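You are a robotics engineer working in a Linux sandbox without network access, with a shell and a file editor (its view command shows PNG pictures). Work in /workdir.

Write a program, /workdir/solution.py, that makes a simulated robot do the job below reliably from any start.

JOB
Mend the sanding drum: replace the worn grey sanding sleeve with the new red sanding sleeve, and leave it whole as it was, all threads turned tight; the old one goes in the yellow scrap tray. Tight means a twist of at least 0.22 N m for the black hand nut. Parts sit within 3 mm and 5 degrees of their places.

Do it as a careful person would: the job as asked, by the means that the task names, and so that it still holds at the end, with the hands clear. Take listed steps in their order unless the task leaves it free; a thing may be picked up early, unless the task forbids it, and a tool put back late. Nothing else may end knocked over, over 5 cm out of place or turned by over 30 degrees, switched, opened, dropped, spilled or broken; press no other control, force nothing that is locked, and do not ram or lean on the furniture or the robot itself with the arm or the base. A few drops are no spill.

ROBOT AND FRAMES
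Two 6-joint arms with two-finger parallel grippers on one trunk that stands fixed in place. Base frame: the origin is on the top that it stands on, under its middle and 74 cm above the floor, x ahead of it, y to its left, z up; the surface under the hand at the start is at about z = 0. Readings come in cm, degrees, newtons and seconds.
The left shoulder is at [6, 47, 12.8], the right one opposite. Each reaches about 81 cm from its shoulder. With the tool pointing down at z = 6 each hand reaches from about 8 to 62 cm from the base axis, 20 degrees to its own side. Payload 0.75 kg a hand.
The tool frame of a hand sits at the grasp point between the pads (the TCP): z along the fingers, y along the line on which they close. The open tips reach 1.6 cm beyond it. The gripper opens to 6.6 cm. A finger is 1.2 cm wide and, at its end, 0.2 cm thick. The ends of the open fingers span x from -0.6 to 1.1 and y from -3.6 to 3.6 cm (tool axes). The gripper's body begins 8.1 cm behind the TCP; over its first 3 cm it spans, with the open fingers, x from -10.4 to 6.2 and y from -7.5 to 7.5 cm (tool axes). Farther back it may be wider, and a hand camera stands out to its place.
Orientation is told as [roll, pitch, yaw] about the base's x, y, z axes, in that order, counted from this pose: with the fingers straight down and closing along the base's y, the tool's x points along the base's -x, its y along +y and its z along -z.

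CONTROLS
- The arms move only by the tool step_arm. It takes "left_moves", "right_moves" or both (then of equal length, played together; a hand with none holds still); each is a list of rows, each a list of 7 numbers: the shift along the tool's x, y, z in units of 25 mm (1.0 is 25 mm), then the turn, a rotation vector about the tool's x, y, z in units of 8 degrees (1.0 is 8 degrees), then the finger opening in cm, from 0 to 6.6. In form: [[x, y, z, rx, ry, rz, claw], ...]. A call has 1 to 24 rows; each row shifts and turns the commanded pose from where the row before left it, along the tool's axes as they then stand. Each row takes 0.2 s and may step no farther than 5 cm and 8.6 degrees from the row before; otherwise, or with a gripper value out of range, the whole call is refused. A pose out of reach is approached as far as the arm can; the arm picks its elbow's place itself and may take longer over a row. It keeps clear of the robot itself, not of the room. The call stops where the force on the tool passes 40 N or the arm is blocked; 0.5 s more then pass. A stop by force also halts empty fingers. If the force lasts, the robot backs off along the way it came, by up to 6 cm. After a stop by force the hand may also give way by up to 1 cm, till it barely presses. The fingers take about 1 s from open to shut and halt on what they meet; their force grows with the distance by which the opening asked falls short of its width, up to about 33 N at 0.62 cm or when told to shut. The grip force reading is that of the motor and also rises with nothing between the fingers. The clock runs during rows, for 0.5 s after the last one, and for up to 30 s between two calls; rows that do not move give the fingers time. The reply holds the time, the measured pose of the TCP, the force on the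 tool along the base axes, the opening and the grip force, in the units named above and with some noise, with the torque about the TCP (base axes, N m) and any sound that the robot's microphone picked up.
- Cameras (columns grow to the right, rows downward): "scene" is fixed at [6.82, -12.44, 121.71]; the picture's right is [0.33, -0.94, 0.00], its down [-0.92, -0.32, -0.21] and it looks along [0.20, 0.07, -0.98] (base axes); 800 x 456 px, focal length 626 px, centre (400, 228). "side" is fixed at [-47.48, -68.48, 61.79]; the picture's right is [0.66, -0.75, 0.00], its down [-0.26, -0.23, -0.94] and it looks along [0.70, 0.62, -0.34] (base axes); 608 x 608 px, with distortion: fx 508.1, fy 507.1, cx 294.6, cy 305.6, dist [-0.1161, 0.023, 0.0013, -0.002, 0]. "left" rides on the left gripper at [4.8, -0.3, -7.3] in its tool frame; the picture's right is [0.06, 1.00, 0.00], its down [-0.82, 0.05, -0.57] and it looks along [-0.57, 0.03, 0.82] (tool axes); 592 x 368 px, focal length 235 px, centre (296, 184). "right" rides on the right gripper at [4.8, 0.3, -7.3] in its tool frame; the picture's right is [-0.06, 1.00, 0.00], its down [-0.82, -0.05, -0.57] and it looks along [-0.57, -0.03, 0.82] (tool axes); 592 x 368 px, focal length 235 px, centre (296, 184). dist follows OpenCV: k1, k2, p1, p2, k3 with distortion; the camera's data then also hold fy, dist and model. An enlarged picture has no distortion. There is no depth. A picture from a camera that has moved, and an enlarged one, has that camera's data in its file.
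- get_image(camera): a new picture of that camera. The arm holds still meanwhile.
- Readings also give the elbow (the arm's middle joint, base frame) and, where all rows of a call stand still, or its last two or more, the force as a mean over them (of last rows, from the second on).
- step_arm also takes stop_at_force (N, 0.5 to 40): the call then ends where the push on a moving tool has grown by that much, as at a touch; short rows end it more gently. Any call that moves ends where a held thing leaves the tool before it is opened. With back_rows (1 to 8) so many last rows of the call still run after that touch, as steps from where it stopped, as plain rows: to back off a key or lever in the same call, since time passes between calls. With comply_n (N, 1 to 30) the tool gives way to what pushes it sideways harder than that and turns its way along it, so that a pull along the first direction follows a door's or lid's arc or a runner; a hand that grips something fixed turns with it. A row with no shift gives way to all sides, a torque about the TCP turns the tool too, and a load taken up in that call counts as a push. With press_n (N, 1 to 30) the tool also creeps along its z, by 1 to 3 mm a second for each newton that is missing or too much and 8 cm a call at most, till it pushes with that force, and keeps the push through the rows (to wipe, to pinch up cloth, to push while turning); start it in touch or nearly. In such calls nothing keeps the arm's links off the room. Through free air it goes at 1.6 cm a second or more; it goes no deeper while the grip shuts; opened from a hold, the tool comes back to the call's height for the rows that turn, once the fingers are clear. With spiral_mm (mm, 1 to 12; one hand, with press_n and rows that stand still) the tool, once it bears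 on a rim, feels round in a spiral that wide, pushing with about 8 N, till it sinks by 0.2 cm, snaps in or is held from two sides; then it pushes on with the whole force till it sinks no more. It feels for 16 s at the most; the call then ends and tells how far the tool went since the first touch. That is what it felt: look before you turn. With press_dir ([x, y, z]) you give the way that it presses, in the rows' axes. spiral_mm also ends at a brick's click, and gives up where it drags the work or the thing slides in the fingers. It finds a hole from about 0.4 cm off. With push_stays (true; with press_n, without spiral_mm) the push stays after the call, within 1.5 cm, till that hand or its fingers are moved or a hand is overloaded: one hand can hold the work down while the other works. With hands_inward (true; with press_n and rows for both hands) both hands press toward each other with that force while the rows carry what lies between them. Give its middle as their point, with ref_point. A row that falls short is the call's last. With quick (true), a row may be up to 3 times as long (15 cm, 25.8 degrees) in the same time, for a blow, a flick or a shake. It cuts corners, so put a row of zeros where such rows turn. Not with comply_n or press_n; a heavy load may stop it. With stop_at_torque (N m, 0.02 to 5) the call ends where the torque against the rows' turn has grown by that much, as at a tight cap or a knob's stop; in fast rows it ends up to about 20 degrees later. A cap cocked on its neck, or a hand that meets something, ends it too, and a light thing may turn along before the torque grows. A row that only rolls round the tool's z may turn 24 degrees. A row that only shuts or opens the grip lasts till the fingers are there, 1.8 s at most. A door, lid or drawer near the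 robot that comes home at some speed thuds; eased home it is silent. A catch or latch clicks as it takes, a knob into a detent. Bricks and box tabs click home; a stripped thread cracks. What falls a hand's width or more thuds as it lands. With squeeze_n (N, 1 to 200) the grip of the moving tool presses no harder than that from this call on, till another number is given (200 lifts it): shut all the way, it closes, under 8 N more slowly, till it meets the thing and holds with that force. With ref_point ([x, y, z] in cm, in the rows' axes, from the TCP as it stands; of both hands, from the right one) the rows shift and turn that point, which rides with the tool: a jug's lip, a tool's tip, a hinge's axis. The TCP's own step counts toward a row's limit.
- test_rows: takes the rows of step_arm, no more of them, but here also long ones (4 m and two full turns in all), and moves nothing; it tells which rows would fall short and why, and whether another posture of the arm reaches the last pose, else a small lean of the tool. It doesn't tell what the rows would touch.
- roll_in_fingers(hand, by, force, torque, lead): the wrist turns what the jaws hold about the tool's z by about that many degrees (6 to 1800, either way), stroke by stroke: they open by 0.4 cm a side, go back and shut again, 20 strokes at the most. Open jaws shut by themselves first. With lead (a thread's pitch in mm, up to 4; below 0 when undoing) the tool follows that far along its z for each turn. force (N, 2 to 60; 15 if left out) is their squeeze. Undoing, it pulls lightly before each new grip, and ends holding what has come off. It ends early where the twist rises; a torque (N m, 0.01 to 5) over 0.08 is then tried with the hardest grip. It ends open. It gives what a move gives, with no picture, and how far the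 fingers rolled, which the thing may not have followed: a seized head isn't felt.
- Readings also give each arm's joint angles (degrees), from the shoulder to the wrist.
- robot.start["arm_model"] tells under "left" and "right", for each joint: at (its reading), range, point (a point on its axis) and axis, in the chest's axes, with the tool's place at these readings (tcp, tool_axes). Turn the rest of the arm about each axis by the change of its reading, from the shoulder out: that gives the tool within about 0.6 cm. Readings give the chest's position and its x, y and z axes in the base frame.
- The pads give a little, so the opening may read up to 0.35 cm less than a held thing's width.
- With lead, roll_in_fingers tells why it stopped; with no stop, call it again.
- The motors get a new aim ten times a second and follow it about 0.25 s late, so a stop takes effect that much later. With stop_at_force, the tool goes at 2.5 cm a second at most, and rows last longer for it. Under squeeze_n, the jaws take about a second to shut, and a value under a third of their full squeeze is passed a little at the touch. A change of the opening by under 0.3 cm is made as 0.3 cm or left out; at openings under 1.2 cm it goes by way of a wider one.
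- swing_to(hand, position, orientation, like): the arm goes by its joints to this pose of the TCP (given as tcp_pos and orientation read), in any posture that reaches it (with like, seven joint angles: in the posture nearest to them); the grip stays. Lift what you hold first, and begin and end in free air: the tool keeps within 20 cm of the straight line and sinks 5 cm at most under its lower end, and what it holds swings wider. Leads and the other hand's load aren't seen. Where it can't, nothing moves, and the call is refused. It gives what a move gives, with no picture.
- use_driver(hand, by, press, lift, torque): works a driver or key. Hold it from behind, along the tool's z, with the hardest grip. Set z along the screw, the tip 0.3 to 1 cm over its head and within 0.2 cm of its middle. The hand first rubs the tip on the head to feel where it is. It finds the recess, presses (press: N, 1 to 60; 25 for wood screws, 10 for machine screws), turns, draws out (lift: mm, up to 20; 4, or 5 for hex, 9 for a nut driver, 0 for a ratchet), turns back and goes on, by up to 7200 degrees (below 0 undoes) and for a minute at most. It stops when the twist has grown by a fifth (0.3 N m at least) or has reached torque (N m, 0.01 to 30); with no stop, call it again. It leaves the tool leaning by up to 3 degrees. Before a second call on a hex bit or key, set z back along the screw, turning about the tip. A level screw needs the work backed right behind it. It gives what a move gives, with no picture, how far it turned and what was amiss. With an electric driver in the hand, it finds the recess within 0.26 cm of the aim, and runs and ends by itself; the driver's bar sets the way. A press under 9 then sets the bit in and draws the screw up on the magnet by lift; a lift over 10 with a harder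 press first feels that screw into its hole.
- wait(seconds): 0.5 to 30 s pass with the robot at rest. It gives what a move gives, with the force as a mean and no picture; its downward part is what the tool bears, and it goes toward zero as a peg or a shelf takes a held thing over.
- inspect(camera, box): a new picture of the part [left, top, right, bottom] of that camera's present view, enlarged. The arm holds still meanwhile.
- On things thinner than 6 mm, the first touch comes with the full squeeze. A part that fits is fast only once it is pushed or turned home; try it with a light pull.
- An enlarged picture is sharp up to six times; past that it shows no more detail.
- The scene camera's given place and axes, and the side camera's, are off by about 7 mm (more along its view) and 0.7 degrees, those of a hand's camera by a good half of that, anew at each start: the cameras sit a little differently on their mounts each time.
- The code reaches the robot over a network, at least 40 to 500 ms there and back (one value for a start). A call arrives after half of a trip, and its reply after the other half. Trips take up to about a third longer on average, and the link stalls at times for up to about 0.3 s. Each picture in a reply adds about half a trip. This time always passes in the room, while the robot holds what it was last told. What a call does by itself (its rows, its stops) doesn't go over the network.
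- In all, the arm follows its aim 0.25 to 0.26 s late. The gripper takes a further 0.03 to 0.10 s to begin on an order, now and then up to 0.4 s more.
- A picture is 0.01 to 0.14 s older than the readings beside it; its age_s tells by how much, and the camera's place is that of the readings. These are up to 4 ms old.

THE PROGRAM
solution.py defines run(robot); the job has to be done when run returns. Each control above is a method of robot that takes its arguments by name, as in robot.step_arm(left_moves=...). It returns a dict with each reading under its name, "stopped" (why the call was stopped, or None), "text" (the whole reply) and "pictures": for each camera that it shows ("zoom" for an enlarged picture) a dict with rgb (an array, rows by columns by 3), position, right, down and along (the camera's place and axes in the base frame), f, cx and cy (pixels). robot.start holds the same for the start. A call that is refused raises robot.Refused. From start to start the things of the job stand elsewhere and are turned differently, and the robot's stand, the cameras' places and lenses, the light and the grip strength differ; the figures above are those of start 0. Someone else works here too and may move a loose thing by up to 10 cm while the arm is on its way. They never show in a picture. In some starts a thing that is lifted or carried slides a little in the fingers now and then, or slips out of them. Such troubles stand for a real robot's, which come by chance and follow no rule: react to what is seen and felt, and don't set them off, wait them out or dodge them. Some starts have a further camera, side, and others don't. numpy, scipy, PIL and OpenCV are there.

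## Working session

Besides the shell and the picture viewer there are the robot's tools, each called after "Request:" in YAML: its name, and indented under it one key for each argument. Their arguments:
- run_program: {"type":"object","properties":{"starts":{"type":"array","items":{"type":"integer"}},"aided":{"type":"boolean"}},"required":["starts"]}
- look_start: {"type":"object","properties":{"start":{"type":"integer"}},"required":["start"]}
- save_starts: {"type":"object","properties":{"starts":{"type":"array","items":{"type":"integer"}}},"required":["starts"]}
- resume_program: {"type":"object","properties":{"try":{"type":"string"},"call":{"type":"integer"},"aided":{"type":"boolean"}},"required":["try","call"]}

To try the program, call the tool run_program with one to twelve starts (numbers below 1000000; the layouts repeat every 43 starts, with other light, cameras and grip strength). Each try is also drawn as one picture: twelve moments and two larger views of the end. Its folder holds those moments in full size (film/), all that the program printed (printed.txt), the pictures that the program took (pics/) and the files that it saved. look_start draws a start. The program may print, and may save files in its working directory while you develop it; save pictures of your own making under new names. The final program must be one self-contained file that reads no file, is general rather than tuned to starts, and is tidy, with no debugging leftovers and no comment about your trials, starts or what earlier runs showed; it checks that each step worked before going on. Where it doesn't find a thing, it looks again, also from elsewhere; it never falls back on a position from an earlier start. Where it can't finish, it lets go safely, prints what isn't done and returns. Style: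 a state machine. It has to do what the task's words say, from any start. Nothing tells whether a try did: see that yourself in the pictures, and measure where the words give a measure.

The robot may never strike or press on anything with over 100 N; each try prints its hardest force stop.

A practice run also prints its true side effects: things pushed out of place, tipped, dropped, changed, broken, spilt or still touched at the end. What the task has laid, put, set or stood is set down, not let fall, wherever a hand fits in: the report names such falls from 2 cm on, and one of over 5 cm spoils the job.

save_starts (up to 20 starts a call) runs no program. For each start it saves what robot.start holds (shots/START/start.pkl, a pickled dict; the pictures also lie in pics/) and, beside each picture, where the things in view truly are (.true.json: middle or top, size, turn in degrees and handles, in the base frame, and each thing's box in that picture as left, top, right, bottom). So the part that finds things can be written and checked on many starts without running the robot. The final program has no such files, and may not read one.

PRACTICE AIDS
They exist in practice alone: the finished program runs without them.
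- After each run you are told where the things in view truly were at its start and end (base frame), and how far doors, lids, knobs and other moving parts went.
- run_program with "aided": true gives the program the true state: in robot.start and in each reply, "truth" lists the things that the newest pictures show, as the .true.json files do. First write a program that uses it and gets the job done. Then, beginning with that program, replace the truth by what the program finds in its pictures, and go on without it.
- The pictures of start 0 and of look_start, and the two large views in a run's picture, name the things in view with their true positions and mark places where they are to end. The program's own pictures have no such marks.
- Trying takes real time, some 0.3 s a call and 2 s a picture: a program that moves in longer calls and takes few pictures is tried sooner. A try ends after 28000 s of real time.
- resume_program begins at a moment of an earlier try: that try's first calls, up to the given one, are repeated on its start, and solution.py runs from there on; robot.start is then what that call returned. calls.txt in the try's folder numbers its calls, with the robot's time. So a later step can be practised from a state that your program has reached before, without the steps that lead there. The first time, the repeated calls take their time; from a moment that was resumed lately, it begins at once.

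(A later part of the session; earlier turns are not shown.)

```bash
cd /workdir && ls && cat build.sh && wc -l src/*.py && cat src/p10_base.py src/p30_arm.py
```

```text
__pycache__
an1.py
an2.py
an3.py
an4.py
an5.py
an6.py
build.sh
cal.pkl
devlib.py
e1.py
e2.py
e3.py
e4.py
e5.py
e6.py
e7.py
e8.py
e_cal.py
ed.py
fit0.py
flange_views.pkl
kin.py
lib.py
pics
runs
shots
solution.py
src
src_v1
start0
stats.py
summ.py
t_geo.py
t_scene.py
tr.py
v1.py
v10.py
v2.py
v3.py
v4.py
v5.py
v6.py
v7.py
v8.py
v9.py
viz
vtools.py
#!/bin/sh
# build.sh dev | final
cd /workdir
if [ "$1" = final ]; then cat src/p[0-9]*.py | grep -v '# DEV$' > solution.py; else cat src/p[0-9]*.py src/dev.py $2 > solution.py; fi
python3 -m py_compile solution.py && wc -l solution.py
   50 src/dev.py
   20 src/dev_drop.py
    7 src/dev_find.py
   95 src/p10_base.py
  284 src/p20_vision.py
  115 src/p25_search.py
  113 src/p28_parts.py
  288 src/p30_arm.py
  568 src/p40_job.py
 1540 total
"""Replace the worn sleeve of the sanding drum with the new one.

The left arm does the work. Lengths are in cm, poses are 4 x 4 matrices in the base frame, and
a part's own frame has its origin in the middle of its underside, with z along its axis.
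"""
from functools import partial
from itertools import product

import cv2
import numpy as np
from scipy.ndimage import gaussian_filter1d
from scipy.optimize import least_squares
from scipy.spatial.transform import Rotation

# Sizes of the parts, and their heights on the drum.
BASE_HALF, BASE_TOP = (4.48, 4.98), 3.0
SCREW_AT, SCREW_R = (3.31, 3.81), 0.375
SLEEVE_R, SLEEVE_BORE, SLEEVE_H, SLEEVE_SEAT = 2.3, 2.05, 7.5, 4.6
FLANGE_R, FLANGE_BORE, FLANGE_H, FLANGE_SEAT = 2.5, 0.54, 1.2, 12.1
CHAMFER = 0.06
NUT_R, NUT_LOBE, NUT_CROWN, NUT_H, NUT_SEAT = 1.85, 0.081, 0.815, 3.3, 13.3
HUB_R, HUB_H = 1.1, 1.91
NUT_PHASES = np.radians([0, 12, 24, 36, 48, 60])
SPINDLE_TOP, PITCH = 14.9, 0.125
TRAY_HALF, TRAY_RIM, TRAY_FLOOR = 6.5, 3.5, 0.4
TIP = 1.6  # how far the finger tips reach beyond the TCP
PINCH = np.array([0.35, 0.0, TIP])  # the middle between the finger tips, in the tool's frame
OPEN = 6.6
UPPER_ARM, FOOT, MAST_R = 30.0, 10.0, 4.5
DOWN = np.diag([-1.0, 1.0, -1.0])
UP = np.array([0.0, 0.0, 1.0])


class Trouble(Exception):
    """A step cannot be finished."""


# ---------------------------------------------------------------- geometry

def pose(position=(0, 0, 0), rotation=np.eye(3)):
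    T = np.eye(4)
    T[:3, :3], T[:3, 3] = rotation, position
    return T


def inverse(T):
    return pose(-T[:3, :3].T @ T[:3, 3], T[:3, :3].T)


def turn(rotvec):
    return Rotation.from_rotvec(rotvec).as_matrix()


def rotvec_of(R):
    return Rotation.from_matrix(R).as_rotvec()


def twist(v):
    """The pose made of the shift v[:3] and the rotation vector v[3:]."""
    return pose(v[:3], turn(v[3:6]))


def twist_of(T):
    return np.r_[T[:3, 3], rotvec_of(T[:3, :3])]


def carry(T, points):
    return np.asarray(points) @ T[:3, :3].T + T[:3, 3]


def shifted(T, by):
    return pose(T[:3, 3] + by, T[:3, :3])


def at_height(T, z):
    return pose([T[0, 3], T[1, 3], z], T[:3, :3])


def unit(v):
    return v / np.linalg.norm(v, axis=-1, keepdims=True)


def angle_between(a, b):
    return np.degrees(np.arccos(np.clip(unit(a) @ unit(b), -1, 1)))


def tilt_of(T):
    return angle_between(T[:3, 2], UP)


def hand_down(yaw, lean=0.0):
    """Fingers down, the camera behind them as seen along yaw, tips leaning out that way (deg)."""
    return turn(UP * np.radians(yaw)) @ turn([0, -np.radians(lean), 0]) @ DOWN


# ---------------------------------------------------------------- the arm

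class Chain:
    """The left arm's kinematics, from the robot's own model."""

    def __init__(self, start):
        model = start["arm_model"]["left"]
        self.used = [i for i, axis in enumerate(model["axis"]) if np.linalg.norm(axis) > 0.5]
        chest = pose(start["chest position"], np.transpose(start["chest axes"]))
        self.home = np.radians(model["at"])[self.used]
        self.limits = np.radians(model["range"])[self.used]
        self.points = carry(chest, model["point"])[self.used]
        self.axes = unit(np.array(model["axis"])[self.used] @ chest[:3, :3].T)
        tool_axes = Rotation.from_matrix(np.transpose(model["tool_axes"])).as_matrix()
        self.tool = chest @ pose(model["tcp"], tool_axes)
        self.shoulder = self.points[1]

    def forward(self, q):
        """The tool's pose and the Jacobian at these joint angles."""
        T, axes, points = np.eye(4), [], []
        for axis, point, R in zip(self.axes, self.points, turn(self.axes * (q - self.home)[:, None])):
            axes.append(T[:3, :3] @ axis)
            points.append(carry(T, point))
            T = T @ pose(point - R @ point, R)
        T = T @ self.tool
        return T, np.c_[np.cross(axes, T[:3, 3] - np.array(points)), axes].T

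    def solve(self, T, q):
        """The joint angles near q that put the tool at T, or None."""
        for _ in range(40):
            now, J = self.forward(q)
            miss = np.r_[T[:3, 3] - now[:3, 3], rotvec_of(T[:3, :3] @ now[:3, :3].T)]
            step = np.linalg.lstsq(J, miss, rcond=None)[0]
            q = q + step / max(1, np.abs(step).max() / 0.3)
            if np.abs(miss).max() < 1e-4:
                return q
        return None


class Arm:
    """Moves the left hand to true poses, allowing for joint offsets, sag and friction.

    goal is the pose wanted, and lead is what the joints must be told beyond it to get there.
    """

    def __init__(self, robot):
        self.robot = robot
        self.chain = Chain(robot.start)
        self.offsets, self.shift = np.zeros(6), np.zeros(3)
        self.claw = OPEN
        self.drag = {1: [], -1: []}
        self.take(robot.start)
        self.anchor()
        self.first = {name: View(robot.start["pictures"][name]) for name in ("left", "scene")}
        self.told_mount = self.mount = inverse(self.chain.forward(self.q)[0]) @ self.first["left"].camera

    def take(self, reply):
        """Note the readings of a reply."""
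        self.reply = reply
        axes = Rotation.from_euler("xyz", reply["left_orientation"], degrees=True).as_matrix() @ DOWN
        rough = np.radians(reply["left_joint angles"])[self.chain.used]
        fine = self.chain.solve(pose(reply["left_tcp_pos"], axes), rough)
        self.q = rough if fine is None else fine
        self.width = reply["left_grip_width"]
        self.force = np.array(reply.get("left_mean force", reply["left_ft_force"]))

    def anchor(self):
        """Go on from where the hand is, after a call that moved the command by itself."""
        self.command = self.q
        self.lead = np.zeros(6)
        self.goal = self.tool()

    def tool(self, q=None):
        """The tool's true pose."""
        return shifted(self.chain.forward((self.q if q is None else q) + self.offsets)[0], self.shift)

    def height(self):
        return self.tool()[2, 3]

    def bearing(self, place):
        """The direction from the shoulder to a place, in degrees."""
        return np.degrees(np.arctan2(*(np.asarray(place)[:2] - self.chain.shoulder[:2])[::-1]))

    def joints_for(self, T, near):
        q = self.chain.solve(shifted(T, -self.shift), near + self.offsets)
        if q is None:
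            raise Trouble("a place is out of the arm's reach")
        return q - self.offsets

    def posture(self, T):
        """The joint angles for a pose, if they leave room at every joint and keep the elbow from
        sticking out to the left beyond the arm's foot."""
        waist = self.bearing(T[:3, 3])
        roll = (np.degrees(np.arctan2(-T[0, 1], T[1, 1])) - waist + 180) % 360 - 180
        q = self.chain.solve(shifted(T, -self.shift), np.radians([-waist, 15, 70, 0, 95, roll]))
        room = np.radians([5, 5, 24, 30, 5, 15])
        low, high = self.chain.limits.T
        if q is None or np.any((q - self.offsets < low + room) | (q - self.offsets > high - room)):
            return None
        if UPPER_ARM * np.sin(q[1]) * np.sin(np.radians(waist)) > FOOT:
            return None
        return q - self.offsets

    def overhead(self, T, z):
        """The pose T raised to the height z, and as upright as the arm's reach allows."""
        across = turn(UP * np.radians(self.bearing(T[:3, 3])))[:, 1]
        straight = Rotation.align_vectors([-UP], [T[:3, 2]])[0].as_matrix() @ T[:3, :3]
        for lean in np.radians([0, 8, -8, 16, -16, 24, -24, 32, -32, 40, 50]):
            raised = pose([T[0, 3], T[1, 3], z], turn(-across * lean) @ straight)
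            if self.posture(raised) is not None:
                return raised
        raise Trouble("a place is out of the arm's reach")

    def send(self, commands, **options):
        """Run the command through these joint angles. Returns why it stopped, or None."""
        for first in range(0, len(commands), 24):
            rows, before = [], self.chain.forward(self.command)[0]
            for q in commands[first:first + 24]:
                after = self.chain.forward(q)[0]
                step = twist_of(inverse(before) @ after)
                rows.append([float(v) for v in (*step[:3] / 2.5, *np.degrees(step[3:]) / 8, self.claw)])
                before, self.command = after, q
            self.take(self.robot.step_arm(left_moves=rows, **options))
            stop = self.reply["stopped"] or ("out of reach" in self.reply["text"] and "out of reach")
            if stop:
                self.anchor()
                return stop
        return None

    def run(self, commands, **options):
        stop = self.send(commands, **options)
        if stop:
            raise Trouble(f"the arm stopped: {stop}")

    def move(self, goal, step=2.0, rest=2):
        """Go to a pose in a straight line."""
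        q, start = self.command - self.lead, self.goal
        way, spin = goal[:3, 3] - start[:3, 3], rotvec_of(start[:3, :3].T @ goal[:3, :3])
        count = int(max(np.linalg.norm(way) / step, np.degrees(np.linalg.norm(spin)) / 7)) + 1
        commands = []
        for k in np.arange(1, count + 1) / count:
            q = self.joints_for(pose(start[:3, 3] + k * way, start[:3, :3] @ turn(k * spin)), q)
            commands.append(q + self.lead)
        self.goal = goal
        self.run(commands + commands[-1:] * rest)
        if abs(way[2]) > 3:
            self.drag[int(np.sign(way[2]))].append(-np.sign(way[2]) * self.force[2])

    def swing(self, goal):
        """Go to a pose by the joints."""
        start, end = self.command - self.lead, self.posture(goal)
        if end is None:
            raise Trouble("a place is out of the arm's reach")
        count = int(np.degrees(np.abs(end - start) @ [1.6, 1.6, 1.4, 1, 1, 1]) / 7.5) + 1
        self.goal = goal
        self.run([start + (end - start) * min(1, k / count) + self.lead for k in range(1, count + 3)])

    def travel(self, goal, level):
        """Go to a pose, with the TCP no lower than level on the way across."""
        if self.height() < level - 1:
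            self.move(self.overhead(self.goal, level + 1))
        if goal[2, 3] >= level + 1:
            self.swing(goal)
        else:
            self.swing(self.overhead(goal, level + 1))
            self.settle(0.4, 2.0)
            self.move(goal)

    def settle(self, within=0.05, height_within=0.15, tries=8):
        """Feed the error back until the hand stands at its goal."""
        aim = self.joints_for(self.goal, self.q)
        for attempt in range(tries):
            miss = self.tool()[:3, 3] - self.goal[:3, 3]
            tilt = angle_between(self.tool()[:3, 2], self.goal[:3, 2])
            ease = 1 + attempt / 6
            if np.hypot(*miss[:2]) < within * ease and abs(miss[2]) < height_within * ease \
                    and tilt < max(0.5, 4 * within) * ease:
                break
            gain = 0.9 if attempt == 0 else np.array([0.7, 0.9, 0.6, 0.7, 0.6, 0.7])
            self.lead = np.clip(self.lead + gain * (aim - self.q), -0.07, 0.07)
            self.run([aim + self.lead] * 2)

    def creep(self, z, push=6.0, step=0.25, point=(0, 0, 0)):
        """Go up or down to the height z in small steps, keeping a point of the tool on its line.

        Returns False where the force passes the joints' own friction by push before that.
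        """
        way = 1 if z > self.height() else -1
        limit = push + np.median(self.drag[way] or [6.0])
        for _ in range(int((abs(z - self.height()) + 4) / step)):
            left = way * (z - self.height())
            if left < 0.06:
                break
            miss = (carry(self.goal, point) - carry(self.tool(), point)) * [1, 1, 0]
            spin = rotvec_of(self.goal[:3, :3] @ self.tool()[:3, :3].T)
            miss -= np.cross(spin, self.goal[:3, :3] @ point) * [1, 1, 0]
            mend = np.r_[0.5 * miss + UP * way * np.clip(left, 0.12, step), 0.5 * spin]
            self.run([self.command + np.linalg.solve(self.chain.forward(self.q + self.offsets)[1], mend)] * 3)
            self.goal = at_height(self.goal, self.height())
            self.lead = self.command - self.joints_for(self.goal, self.q)
            trace("creep", f"{self.height():.2f}/{self.force[2]:.0f}/{10 * np.linalg.norm(miss):.1f}")  # DEV
            if -way * self.force[2] > limit:
                break
        return way * (z - self.height()) < 0.06

    def roll(self, angle, rise=0.0, rate=20.0, **options):
        """Turn the last joint to this angle. Returns why it stopped, or None."""
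        start = self.command - self.lead
        end = self.joints_for(shifted(self.goal, UP * rise), start)
        end[5] = np.radians(angle)
        count = int(np.degrees(abs(end[5] - start[5])) / rate) + 1
        self.goal = self.tool(end)
        return self.send([start + (end - start) * min(1, k / count) + self.lead
                          for k in range(1, count + 3)], **options)

    def grip(self, claw, squeeze=200):
        self.claw = claw
        self.run([self.command] * 3, squeeze_n=squeeze)
        return self.width

    def look(self, at=None, span=12.0, camera="left"):
        """A picture with its camera's true pose: all of it, or span cm round a point."""
        whole = self.first[camera]
        if at is None:
            picture = self.robot.get_image(camera=camera)["pictures"][camera]
        else:
            size = np.array(whole.rgb.shape[1::-1])
            inside = carry(inverse(self.tool() @ self.mount if camera == "left" else whole.camera), at)
            box = size / np.clip(size[1] * np.linalg.norm(inside) / (whole.f * span), 1, 5)
            corner = np.clip(whole.pixels(inside) - box / 2, 0, size - box)
            picture = self.robot.inspect(
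                camera=camera, box=[int(v) for v in (*corner, *(corner + box))])["pictures"]["zoom"]
        view = View(picture)
        if camera == "left":
            q = self.chain.solve(view.camera @ inverse(self.told_mount), self.q)
            view.q = self.q = self.q if q is None else q
            view.tool = self.tool()
            view.camera = view.tool @ self.mount
            for side in (-1, 1):
                view.hide(carry(view.tool, finger_corners(self.width, side)), 0.008)
        return view

    def find_fingers(self):
        """Correct the camera's mount by where the finger tips show in its pictures.

        The brightest of several backgrounds sets them off best.
        """
        images = []
        for angle in (-90, 90, -40, 0):
            self.roll(angle)
            view = self.look(carry(self.tool(), [0, 0, 0.5]), 7)
            images.append(view.image)
        view.image = np.max(images, 0)
        view.hidden[:] = 0

        def outline(eye):
            return finger_outline(self.width)
        T = pose(slide_to_match(view, view.tool, outline, 70)[:3, 3], view.tool[:3, :3])
        T, share = fit_outline(view, T, outline, [1, 1, 1, 0.3, 0.3, 0.3], (25, 20, 14, 9, 6, 4, 3, 3))
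        trace("fingers", share)  # DEV
        if share < 0.65:
            raise Trouble("the hand's camera doesn't show the fingers clearly")
        self.mount = self.fingers_mount = inverse(T) @ view.camera

    def calibrate(self, sightings, near):
        """Fit the joints' offsets and the camera's mount to sightings (joints, pose in the camera)
        of the drum, which stands near this place. Returns the drum's pose."""
        def misses(x):
            self.offsets, self.shift = x[:6], UP * x[6]
            self.mount = self.fingers_mount @ twist(x[7:13])
            out = []
            for q, seen in sightings:
                miss = twist_of(inverse(drum(x) @ top) @ self.tool(q) @ self.mount @ seen @ top)
                out += [miss[:3] / 0.04, np.degrees(miss[3:]) / 0.15]
            tips = carry(self.mount @ inverse(self.fingers_mount), UP) - UP
            return np.concatenate(out + [np.degrees(x[:6]) / [1, 0.7, 1, 3, 3, 3], x[6:7] / 0.6, tips / 0.03,
                                         np.degrees(x[10:14]) / [0.4, 0.4, 0.4, 3], x[14:] / 3])

        def drum(x):
            return pose(near + [x[14], x[15], 0], turn(UP * x[13]))

        top = pose(UP * FLANGE_SEAT)
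        x = least_squares(misses, np.zeros(16), loss="soft_l1", x_scale="jac").x
        self.fit_error = np.sqrt(np.mean(misses(x)[:6 * len(sightings)] ** 2))
        self.goal = self.tool(self.command - self.lead)
        return drum(x)
```

```bash
cd /workdir && cat src/p40_job.py
```

```text
# ---------------------------------------------------------------- the job

# Corners of the open hand, in the tool's frame.
HAND = np.array([(x, side * y, z) for side in (-1, 1) for x, y, z in [
    (0.4, 3.6, 1.6), (1.5, 5.2, -2), (-1.5, 5.2, -2), (2.2, 6.8, -5.3), (-2.7, 6.8, -5.3), (3, 7.5, -8.1),
    (-3, 7.5, -8.1), (3, 4, -8.1), (-3, 4, -8.1), (-3, 1, -8.1), (6.2, 2, -7), (4, 2, -6.3), (6.5, 2, -10),
    (-10.4, 1.5, -10.5), (-7, 1.5, -10.5)]])
# Hand poses to see the drum from: outward, sideways, height, yaw, lean.
SIGHTS = [(-4, 0, 28, 0, 0), (-1, 0, 23, -70, 0), (-1, 0, 23, 70, 0), (-10, 0, 22, 0, 0),
          (-3, -10, 23, 50, 0), (-4, 9, 23, -50, 0), (0, 0, 23, 0, 24), (0, 0, 22, 0, 0)]
CLEAR = 19.0       # what is carried across keeps above this height
STROKE = 160.0     # a stroke turns the wrist from one side of its middle to the other by this much
NUT_GRIP = 3.0     # the TCP's height over the nut's underside while turning it
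TIGHTEN_TO = 0.42  # N m beyond friction
TIGHT = 0.28
STEPS = ["find_drum", "unscrew_nut", "park_nut", "park_flange", "scrap_old_sleeve", "fit_new_sleeve",
         "fit_flange", "fit_nut", "screw_nut_down", "tighten_nut", "inspect_work"]


class Job:
    """A state machine: each state does one step, checks it and names the next."""

    def __init__(self, robot):
        self.troubles = (Trouble, robot.Refused)
        self.arm = Arm(robot)
        self.parts = self.nut, self.flange, self.old, self.new = Nut(), Flange(), WornSleeve(), NewSleeve()
        self.drum = self.tray = self.room = None
        self.friction = 0.0
        self.failures = 0

    def run(self):
        state = self.find_drum
        for _ in range(40):
            try:
                if self.failures:
                    self.recover()
                trace("state", state.__name__)  # DEV
                state, self.failures = state(), 0
            except self.troubles as trouble:
                self.failures += 1
                print(f"{state.__name__}: {trouble}")
                trace("TROUBLE", state.__name__, trouble)  # DEV
            if state is None:
                print("The drum has its new sleeve, the nut is tight and the old sleeve is in the tray.")
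                return
            if self.failures > 5:
                break
        self.give_up()
        print("Not done:", ", ".join(STEPS[STEPS.index(state.__name__):]).replace("_", " "))

    def recover(self):
        """Note what has left the fingers, and draw the hand up."""
        arm = self.arm
        arm.send([arm.command] * 5)
        for part in self.parts:
            if part.held is not None and arm.width < part.radius:
                part.near, part.held = part.middle(arm.tool() @ part.held), None
                trace("LOST", part.name, part.near)  # DEV
        if self.in_hand() is None:
            arm.grip(OPEN)
        arm.anchor()
        arm.move(arm.overhead(arm.goal, max(arm.height(), self.level())), step=1.0)

    def give_up(self):
        """Set down what is still held, and leave the hand clear."""
        for _ in range(3):
            try:
                self.recover()
                part = self.in_hand()
                if part is None:
                    return
                self.set_down(part, self.bring_over(part, self.free_spot()))
            except self.troubles as trouble:
                print(f"letting go: {trouble}")

    # ------------------------------------------------------------ states

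    def find_drum(self):
        arm = self.arm
        scene = arm.first["scene"]
        if self.failures:
            arm.travel(pose(arm.chain.shoulder * [1, 1, 0] + [25, 0, 32], DOWN), 30)
            scene = arm.look(camera="scene")
        found = peaks(drum_score(scene), 0.3)
        if not found:
            raise Trouble("the drum isn't in sight")
        seen_at = found[self.failures // 2 % len(found)][1]
        self.drum = self.sight_drum(seen_at)
        scene.camera = shifted(scene.camera, self.drum - seen_at)
        self.room = room_on_bench(scene)
        self.tray = next((place for _, place in peaks(tray_score(scene), 0.3)), self.drum)
        self.new.near = next((place for _, place in peaks(self.new.score(scene), 0.3)
                              if place[0] < self.drum[0] + 12), self.drum)
        for part in self.nut, self.flange, self.old:
            part.near = self.drum
        return self.unscrew_nut

    def unscrew_nut(self):
        arm, nut = self.arm, self.nut
        if nut.held is not None or not self.on_drum(nut):
            return self.park_nut
        z = nut.place[2, 3]
        self.reach_nut(z)
        for _ in range(14):
            self.regrip_nut(z, -STROKE)
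            self.check(arm.roll(STROKE, PITCH * STROKE / 180))
            z += PITCH * STROKE / 180
            if z > NUT_SEAT + 0.7 and arm.creep(arm.height() + 1.2, push=7):
                break
        else:
            raise Trouble("the nut doesn't come off")
        nut.place, nut.held = None, pose(UP * NUT_GRIP, DOWN)
        arm.move(shifted(arm.goal, UP * 3), step=0.7)
        self.check(arm.roll(0))
        self.measure(nut)
        return self.park_nut

    def park_nut(self):
        if self.nut.held is None and self.on_drum(self.nut):
            return self.unscrew_nut
        self.park(self.nut)
        return self.park_flange

    def park_flange(self):
        self.park(self.flange)
        return self.scrap_old_sleeve

    def scrap_old_sleeve(self):
        self.scrap(self.old)
        return self.fit_new_sleeve

    def fit_new_sleeve(self):
        self.fit(self.new, FLANGE_SEAT, 0.25)
        return self.fit_flange

    def fit_flange(self):
        self.fit(self.flange, SPINDLE_TOP, 0.4)
        return self.fit_nut

    def fit_nut(self):
        self.fit(self.nut, SPINDLE_TOP, 1.1)
        return self.screw_nut_down

    def screw_nut_down(self):
        arm, nut = self.arm, self.nut
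        if not self.on_drum(nut):
            return self.fit_nut
        z, running = nut.place[2, 3], [0.08]
        self.reach_nut(z)
        for stroke in range(10):
            self.regrip_nut(z, STROKE)
            if stroke < 2:
                arm.creep(arm.height() - 0.5, push=3)
            stop = arm.roll(-STROKE, -PITCH * STROKE / 180, rate=15, stop_at_torque=0.22)
            z = max(NUT_SEAT, z - PITCH * STROKE / 180)
            trace("stroke", stop, np.degrees(arm.q[5]), arm.reply["left_moment"])  # DEV
            if stop and "torque" in stop:
                break
            self.check(stop)
            running.append(arm.reply["left_moment"][2])
        else:
            raise Trouble("the nut doesn't run down its thread")
        self.friction = np.median(running)
        return self.tighten_nut

    def tighten_nut(self):
        arm = self.arm
        if self.failures:
            self.reach_nut(NUT_SEAT)
        self.regrip_nut(NUT_SEAT, 20, squeeze=200)
        readings, twists = [0.0], []
        for angle in np.arange(17, -50, -3):
            self.check(arm.roll(angle))
            readings.append(arm.reply["left_moment"][2] - self.friction)
            twists.append(np.mean(readings[-2:]))
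            if twists[-1] > TIGHTEN_TO or len(twists) > np.argmax(twists) + 5 and max(twists) > TIGHT:
                break
        trace("twists", self.friction, np.array(twists), np.degrees(arm.q[5]))  # DEV
        arm.grip(OPEN)
        arm.move(shifted(arm.goal, UP * 5), step=1.0)
        if max(twists) < TIGHT:
            raise Trouble("the nut isn't tight yet")
        return self.inspect_work

    def inspect_work(self):
        if not self.on_drum(self.nut) or self.nut.place[2, 3] > NUT_SEAT + 0.3:
            raise Trouble("the nut isn't down on the flange")
        self.scrap(self.old)
        self.arm.move(self.arm.overhead(self.arm.goal, 30))
        return None

    # ------------------------------------------------------------ looking

    def sight_drum(self, near):
        """Look at the drum from all round and calibrate the arm on it. Returns its place."""
        arm = self.arm
        drum, sightings, phases = pose(near), [], NUT_PHASES
        for out, side, z, yaw, lean in SIGHTS:
            bearing = arm.bearing(near)
            place = drum[:3, 3] + turn(UP * np.radians(bearing)) @ [out, side, z]
            arm.travel(pose(place, hand_down(bearing + yaw, lean)), z - 1)
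            if not sightings:
                arm.find_fingers()
            view = arm.look(carry(drum, UP * 10), 15 if sightings else 22)
            T = slide_to_match(view, drum, drum_outline, 60 if sightings else 130)
            T = slide_to_match(view, T, drum_outline, 30)
            fits = [(*fit_outline(view, T, lambda eye: drum_outline(eye, phase), [1, 1, 1, 4, 4, 4]), phase)
                    for phase in phases]
            T, share, phase = max(fits, key=lambda fit: fit[1])
            if share > 0.55:
                sightings.append((view.q, inverse(view.camera) @ T))
                drum, phases = arm.calibrate(sightings, near), [phase]
            elif not sightings:
                break
            trace("cal", round(share, 2), round(arm.fit_error, 2), np.degrees(arm.offsets), drum[:3, 3])  # DEV
        if len(sightings) < 5:
            raise Trouble("what looked like the drum doesn't match it")
        return drum[:3, 3]

    def upright(self, place, z=0.0):
        return pose([place[0], place[1], z], turn(UP * np.radians(self.arm.bearing(place))))

    def vantage(self, place, back, z=29.0):
        """A pose of the hand, this far back from a place, from which its camera sees it."""
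        arm = self.arm
        far = np.clip(np.linalg.norm((place - arm.chain.shoulder)[:2]) - back, 25, 46)
        bearing = np.clip(arm.bearing(place), np.interp(far, [30, 40], [-95, -80]), 0)
        at = arm.chain.shoulder * [1, 1, 0] + turn(UP * np.radians(bearing)) @ [far, 0, z]
        return arm.overhead(pose(at, hand_down(bearing)), z)

    def sweep(self, near):
        """Wide pictures from above a place, and then from all over the bench."""
        shoulder = self.arm.chain.shoulder * [1, 1, 0]
        places = [shoulder + turn(UP * np.radians(bearing)) @ [far, 0, 0]
                  for far in (30, 48) for bearing in (-15, -40, -60, -78)]
        for place in [near] + sorted(places, key=lambda place: np.linalg.norm(place - near)):
            self.arm.travel(self.vantage(place, 7), self.level())
            yield self.arm.look()

    def on_drum(self, part):
        """Whether the part sits on the drum, at any height; notes its place if so."""
        self.arm.travel(self.vantage(self.drum, 4, 22), self.level())
        view = self.arm.look(self.drum + UP * (part.seat + part.height - 0.5), 13)
        heights = np.arange(part.seat, max(part.seat + 1.7, 13 if part.seat < 5 else 0), 0.55)
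        quality, T = part.fit(view, [self.upright(self.drum, z) for z in heights], [0.08, 0.08, 0.4, 1, 1, 10])
        compare(f"on drum {quality:.2f}", part, T, view)  # DEV
        part.place = self.upright(self.drum, T[2, 3]) if quality > 0.45 else None
        return part.place is not None

    def near_drum(self, part):
        return np.linalg.norm((part.near - self.drum)[:2]) < 3

    def find(self, part):
        """Look for a part on the drum, where it was last seen, and then all over the bench."""
        if self.near_drum(part) and self.on_drum(part):
            return
        for view in self.sweep(part.near):
            score = part.score(view) / (1 + (np.linalg.norm(GRID - part.near[:2], axis=-1) / 30) ** 2)
            for _, place in peaks(score * (np.linalg.norm(GRID, axis=-1) > MAST_R + 2), 0.15):
                T = self.sight(part, self.upright(place))
                if T is not None and self.confirm(part, T):
                    return
        raise Trouble(f"the {part.name} isn't in sight")

    def sight(self, part, guess):
        """The pose of the part if a close look shows it near the guess, or None."""
        middle = part.middle(guess)
        view = self.arm.look(middle, 12)
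        quality, T = part.standing(view, self.upright(middle))
        if quality < 0.75 and part.falls:
            quality, T = max((quality, T), part.fallen(view, middle), key=lambda fit: fit[0])
        compare(f"sight {quality:.2f}", part, T, view)  # DEV
        shown = np.mean(view.usable(view.project(carry(T, part.points))))
        return T if quality > 0.5 and shown > 0.7 else None

    def confirm(self, part, T):
        """Whether the part shows at the same place from elsewhere, unlike a picture of it."""
        arm = self.arm
        aside = 9 * turn(UP * np.radians(arm.bearing(T[:3, 3])))[:, 1]
        aside *= np.sign(aside @ (T[:3, 3] - arm.tool()[:3, 3]))
        arm.travel(self.vantage(T[:3, 3] + aside, 7), self.level())
        again = self.sight(part, T)
        if again is not None and np.linalg.norm((part.middle(again) - part.middle(T))[:2]) < 0.8:
            part.place = again if tilt_of(again) > 30 else self.upright(again[:3, 3])
        return part.place is not None

    def find_tray(self):
        """Look for the tray, at first from beside it, where what is held doesn't hide it."""
        shoulder = self.arm.chain.shoulder * [1, 1, 0]
        aside = 12 / np.linalg.norm(self.tray - shoulder) * np.sign(-45 - self.arm.bearing(self.tray))
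        for view in self.sweep(shoulder + turn(UP * aside) @ (self.tray - shoulder)):
            self.hide_held(view)
            for score, place in peaks(tray_score(view), 0.15, 1):
                self.tray = place
                trace("tray", score, place, SPY.where("tray")["centre"])  # DEV
                return
        raise Trouble("the tray isn't in sight")

    def tray_is_filled(self):
        self.find_tray()
        return tray_filled(next(self.sweep(self.tray)), self.tray)

    def hide_held(self, view):
        part = self.in_hand()
        if part is not None:
            view.hide(carry(view.tool @ part.held, part.points), 0.025)
        return view

    def measure(self, part):
        """See how the part lies in the fingers now."""
        arm = self.arm
        if arm.width < part.radius:
            raise Trouble(f"the {part.name} has left the fingers")
        view = arm.look(carry(arm.tool() @ part.held, UP * 0.6 * part.height), 9)
        T = view.tool @ part.held
        slides = np.array([0, -0.1, -0.2, -0.3, 0.1]) * max(part.height, 4)
        quality, seen = part.fit(view, [shifted(T, UP * slide) for slide in slides],
                                 [0.3, 0.05, 0.5, 0.7, 1.5 if part is self.nut else 5, 10])
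        change = twist_of(inverse(T) @ seen)
        compare(f"held {quality:.2f} {change[:3]} {np.degrees(change[3:5])}", part, seen, view)  # DEV
        if quality < 0.4:
            raise Trouble(f"the {part.name} doesn't lie in the fingers as it should")
        part.held = inverse(view.tool) @ seen @ pose(rotation=turn(-UP * change[5]))

    # ------------------------------------------------------------ handling

    def check(self, stop):
        if stop:
            raise Trouble(f"the arm stopped: {stop}")

    def in_hand(self):
        return next((part for part in self.parts if part.held is not None), None)

    def level(self):
        """The height of the TCP at which the hand, with what it holds, passes over everything."""
        part = self.in_hand()
        return CLEAR + (TIP if part is None else max(TIP, carry(part.held, part.points)[:, 2].max()))

    def clearance(self, T, part):
        """The least distance of the hand at the pose T from what stands round the part, and from
        the leaflet that may slope up behind it."""
        posts = [(0, 0, MAST_R, 90)]
        if np.linalg.norm((T[:3, 3] - self.drum)[:2]) > 3:
            posts += [(*self.drum[:2], 6.5, BASE_TOP), (*self.drum[:2], FLANGE_R, SPINDLE_TOP)]
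        if np.linalg.norm((T[:3, 3] - self.tray)[:2]) > 5:
            posts += [(*self.tray[:2], 8.5, TRAY_RIM)]
        posts += [(*other.place[:2, 3], other.radius, other.place[2, 3] + other.height)
                  for other in self.parts if other is not part and other.place is not None and other.place[2, 3] < 4]
        posts, points = np.array(posts), carry(T, HAND)[:, None]
        beside = np.linalg.norm(points[..., :2] - posts[:, :2], axis=-1) - posts[:, 2]
        leaflet = 0.8 * (max(self.drum[0] + 6, T[0, 3] + 3) + 0.7 * points[..., 2] - points[..., 0])
        return min(np.min(np.maximum(beside, points[..., 2] - posts[:, 3])), leaflet.min())

    def choose(self, part, options, rise):
        """Of the options (cost, pose of the hand, ...), the best that the arm can come down to."""
        def cost(option):
            return option[0] - 3 * min(2, self.clearance(option[1], part))
        for option in sorted(options, key=cost):
            if all(self.arm.posture(shifted(option[1], UP * up)) is not None for up in (0, rise)):
                trace("plan", part.name, round(option[0], 1), round(self.clearance(option[1], part), 1), np.degrees(self.arm.posture(option[1])).round())  # DEV
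                return option[1:]
        raise Trouble(f"the arm can't reach far enough for the {part.name}")

    def plan_grasp(self, part):
        """The pose to grip a part in, and how far above it the fingers are clear of the part."""
        place, options = part.place[:3, 3], []
        rise = max(part.height, SPINDLE_TOP - place[2] if place[2] > 4 else 0) + 1.5 - part.pinches[0]
        for lean in (0, 12, 24, 36):
            for yaw in range(-150, 151, 30):
                for rank, pinch in enumerate(part.pinches):
                    R = hand_down(self.arm.bearing(place) + yaw, lean)
                    T = pose(place + UP * (pinch + 0.5 * np.sin(np.radians(lean))) - R @ PINCH, R)
                    options.append((lean / 20 + abs(yaw) / 150 + 0.4 * rank, T))
        return self.choose(part, options, rise)[0], rise

    def plan_release(self, part, place, rotation, held):
        """Of the part's poses with any yaw that rest at a place, the best for a hand that holds it so."""
        options = []
        for yaw in range(-150, 181, 30):
            spin = turn(UP * np.radians(self.arm.bearing(place) + yaw))
            target = shifted(part.resting(place, spin @ rotation), UP * place[2])
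            options.append((abs(yaw) / 150, target @ inverse(held), target))
        return self.choose(part, options, 5.5)[1]

    def hold(self, part):
        """Have the part upright in the fingers, picking it up from wherever it is."""
        arm = self.arm
        if part.held is not None:
            return
        for _ in range(5):
            if part.place is None:
                self.find(part)
            if tilt_of(part.place) < 30:
                break
            self.turn_up(part)
        else:
            raise Trouble(f"the {part.name} doesn't stay upright")
        T, rise = self.plan_grasp(part)
        arm.travel(shifted(T, UP * rise), self.level())
        arm.settle(0.15, 0.3)
        place, part.near, part.place = part.place, part.place[:3, 3], None
        if place[2, 3] < 4:
            seen = self.sight(part, place)
            if seen is None or tilt_of(seen) > 30:
                part.place = seen
                raise Trouble(f"the {part.name} isn't as it was")
            T, place = shifted(T, seen[:3, 3] - place[:3, 3]), seen
            arm.move(shifted(T, UP * rise))
        self.close_on(part, T)
        T = arm.tool()
        part.held = inverse(T) @ pose(place[:3, 3], turn(UP * np.arctan2(-T[0, 1], T[1, 1])))
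        part.held[1, 3] = 0
        if place[2, 3] > 4:
            entry = FLANGE_SEAT if part.seat < 5 else SPINDLE_TOP
            if not arm.creep(arm.height() + entry + 0.6 - place[2, 3], push=8, step=0.6):
                part.held = None
                raise Trouble(f"the {part.name} sticks on the drum")
        else:
            arm.move(shifted(arm.goal, UP * 4), step=1.0)
        self.measure(part)

    def close_on(self, part, T):
        """Come down to the pose T and shut the fingers on the part."""
        arm = self.arm
        arm.move(shifted(T, UP), step=1.0)
        arm.settle(0.1, 0.3)
        if not arm.creep(T[2, 3], point=PINCH) and arm.height() > T[2, 3] + 0.3:
            raise Trouble(f"the fingers met something at the {part.name}")
        if abs(arm.grip(0, part.squeeze) - 2 * part.radius + 0.2) > 0.45:
            raise Trouble(f"the fingers missed the {part.name}")

    def turn_up(self, part):
        """Put a fallen part on a free spot, turned toward upright by about a right angle at most.

        The hand leans one way to take it and the other way to put it down. Where the arm can't
        lean so, the part is only laid down afresh, pointing where it can.
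        """
        arm, options = self.arm, []
        lying, part.near, part.place = part.place, part.middle(part.place), None
        tilt, waist = tilt_of(lying), carry(lying, UP * part.waist)
        heading = np.degrees(np.arctan2(lying[1, 2], lying[0, 2]))
        headings = range(0, 360, 30) if tilt > 135 else [heading, heading + 180][:1 + part.reversible]
        for heading, yaw, step in product(headings, (0, 180), (min(tilt, 95), 0)):
            axes = Rotation.from_euler("yz", [tilt, heading], degrees=True).as_matrix()
            R = hand_down(heading, -step / 2) @ turn(UP * np.radians(yaw))
            T = pose(waist + R[:, 2] * min(1.2, waist[2] - 0.6) - R @ PINCH, R)
            options.append((-step / 20, T, pose(waist - axes[:, 2] * part.waist, axes), step))
        T, lying, step = self.choose(part, options, 6)
        arm.travel(shifted(T, UP * 6), self.level())
        arm.settle(0.15, 0.3)
        self.close_on(part, T)
        part.held = inverse(arm.tool()) @ lying
        arm.move(shifted(arm.goal, UP * 6), step=1.0)
        later = None if step else part.held @ pose(rotation=turn([0, -np.pi / 4, 0]))
        axes = turn([0, np.radians(tilt - step), 0])
        self.set_down(part, self.bring_over(part, self.free_spot(), axes, later))
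        part.place = None

    def hand_for(self, part, place, z):
        """The hand's pose that has the held part upright over a place, at the height z."""
        return self.upright(place, z) @ inverse(part.held)

    def let_go(self, part, place):
        part.held, part.place, part.near = None, place, place[:3, 3]
        self.arm.grip(OPEN)
        self.arm.move(shifted(self.arm.goal, UP * (part.height + 3)), step=1.0)

    def bring_over(self, part, place, rotation=np.eye(3), later=None):
        """Carry a part to just above a place, turned to suit this hold or a later one.
        Returns the part's pose down there."""
        target = self.plan_release(part, place, rotation, part.held if later is None else later)
        self.arm.travel(shifted(target, UP * 5.5) @ inverse(part.held), self.level())
        return target

    def set_down(self, part, target):
        arm = self.arm
        T = target @ inverse(part.held)
        arm.move(shifted(T, UP * 1.5), step=1.0)
        arm.settle(0.15, 0.3)
        arm.creep(T[2, 3] - 1.2, push=4)
        trace("put", arm.height() - T[2, 3])  # DEV
        if arm.height() > T[2, 3] + 1.2:
            raise Trouble(f"the {part.name} met something on its way down")
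        self.let_go(part, at_height(pose((arm.tool() @ part.held)[:3, 3], target[:3, :3]), target[2, 3]))

    def free_spot(self):
        """The freest spot of the bench that is easy to reach."""
        room = np.minimum(self.room, 10)
        for part in self.parts:
            if part.place is not None:
                room = np.minimum(room, np.linalg.norm(GRID - part.place[:2, 3], axis=-1) - part.radius)
        reach = np.linalg.norm(GRID - self.arm.chain.shoulder[:2], axis=-1)
        away = np.linalg.norm(GRID - self.drum[:2], axis=-1)
        return peaks(room - 0.05 * away - np.maximum(0, abs(reach - 38) - 9), -99, 1)[0][1]

    def park(self, part):
        self.hold(part)
        target = self.bring_over(part, self.free_spot())
        self.measure(part)
        self.set_down(part, target)

    def scrap(self, part):
        """Stand the part in the tray, unless it is there."""
        if part.held is None and not self.near_drum(part) and self.tray_is_filled():
            return
        self.hold(part)
        self.find_tray()
        target = self.bring_over(part, self.tray + UP * TRAY_FLOOR)
        self.measure(part)
        below = peaks(tray_score(self.hide_held(self.arm.look())), 0.1, 1)
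        trace("below", below, self.tray)  # DEV
        if not below or np.linalg.norm(below[0][1] - self.tray) > 3:
            raise Trouble("the tray isn't where it was")
        self.set_down(part, target)
        if not self.tray_is_filled():
            part.place = None
            raise Trouble(f"the {part.name} isn't in the tray")

    def fit(self, part, entry, slack):
        """Lower a part onto the drum, and check that it sits within slack of its seat."""
        arm = self.arm

        def seated():
            return self.on_drum(part) and part.place[2, 3] < part.seat + slack
        if part.held is None and self.near_drum(part) and seated():
            return
        self.hold(part)
        aim = self.drum + 0.1 * min(self.failures, 1) * turn(UP * 2.4 * self.failures)[0]
        arm.travel(self.hand_for(part, aim, SPINDLE_TOP + 3), self.level())
        self.measure(part)
        for z in sorted({SPINDLE_TOP + 1.2, entry + 1.2}, reverse=True):
            arm.move(self.hand_for(part, aim, z), step=0.7)
            arm.settle(0.1, 0.3)
        self.measure(part)
        arm.move(self.hand_for(part, aim, entry + 1.2))
        arm.settle(0.05, 0.3)
        seat = self.hand_for(part, aim, part.seat)[2, 3]
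        if arm.creep(seat + entry - part.seat - 1.0, point=part.held[:3, 3]):
            arm.creep(seat - 0.3, step=0.5, point=part.held[:3, 3])
        self.measure(part)
        rest = (arm.tool() @ part.held)[2, 3]
        trace("fit", part.name, rest - part.seat)  # DEV
        if rest > entry - 0.5:
            raise Trouble(f"the {part.name} doesn't go on")
        self.let_go(part, self.upright(self.drum, rest))
        if not seated():
            raise Trouble(f"the {part.name} doesn't sit in its place")

    def reach_nut(self, z):
        """Bring the open fingers down round the nut, which is at the height z on the spindle."""
        T = pose(self.drum + UP * (z + NUT_GRIP), hand_down(self.arm.bearing(self.drum)))
        self.arm.travel(shifted(T, UP * 3.2), self.level())
        self.arm.settle(0.15, 0.3)
        self.arm.move(T, step=0.7)

    def regrip_nut(self, z, angle, squeeze=25):
        arm = self.arm
        arm.grip(5.4)
        self.check(arm.roll(angle))
        arm.goal = pose(self.drum + UP * (z + NUT_GRIP), arm.goal[:3, :3])
        arm.settle(0.08, 0.25)
        if abs(arm.grip(0, squeeze) - 2 * self.nut.radius + 0.2) > 0.45:
            raise Trouble("the fingers missed the nut")


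def run(robot):
    robot = spy_on(robot)  # DEV
    Job(robot).run()
```

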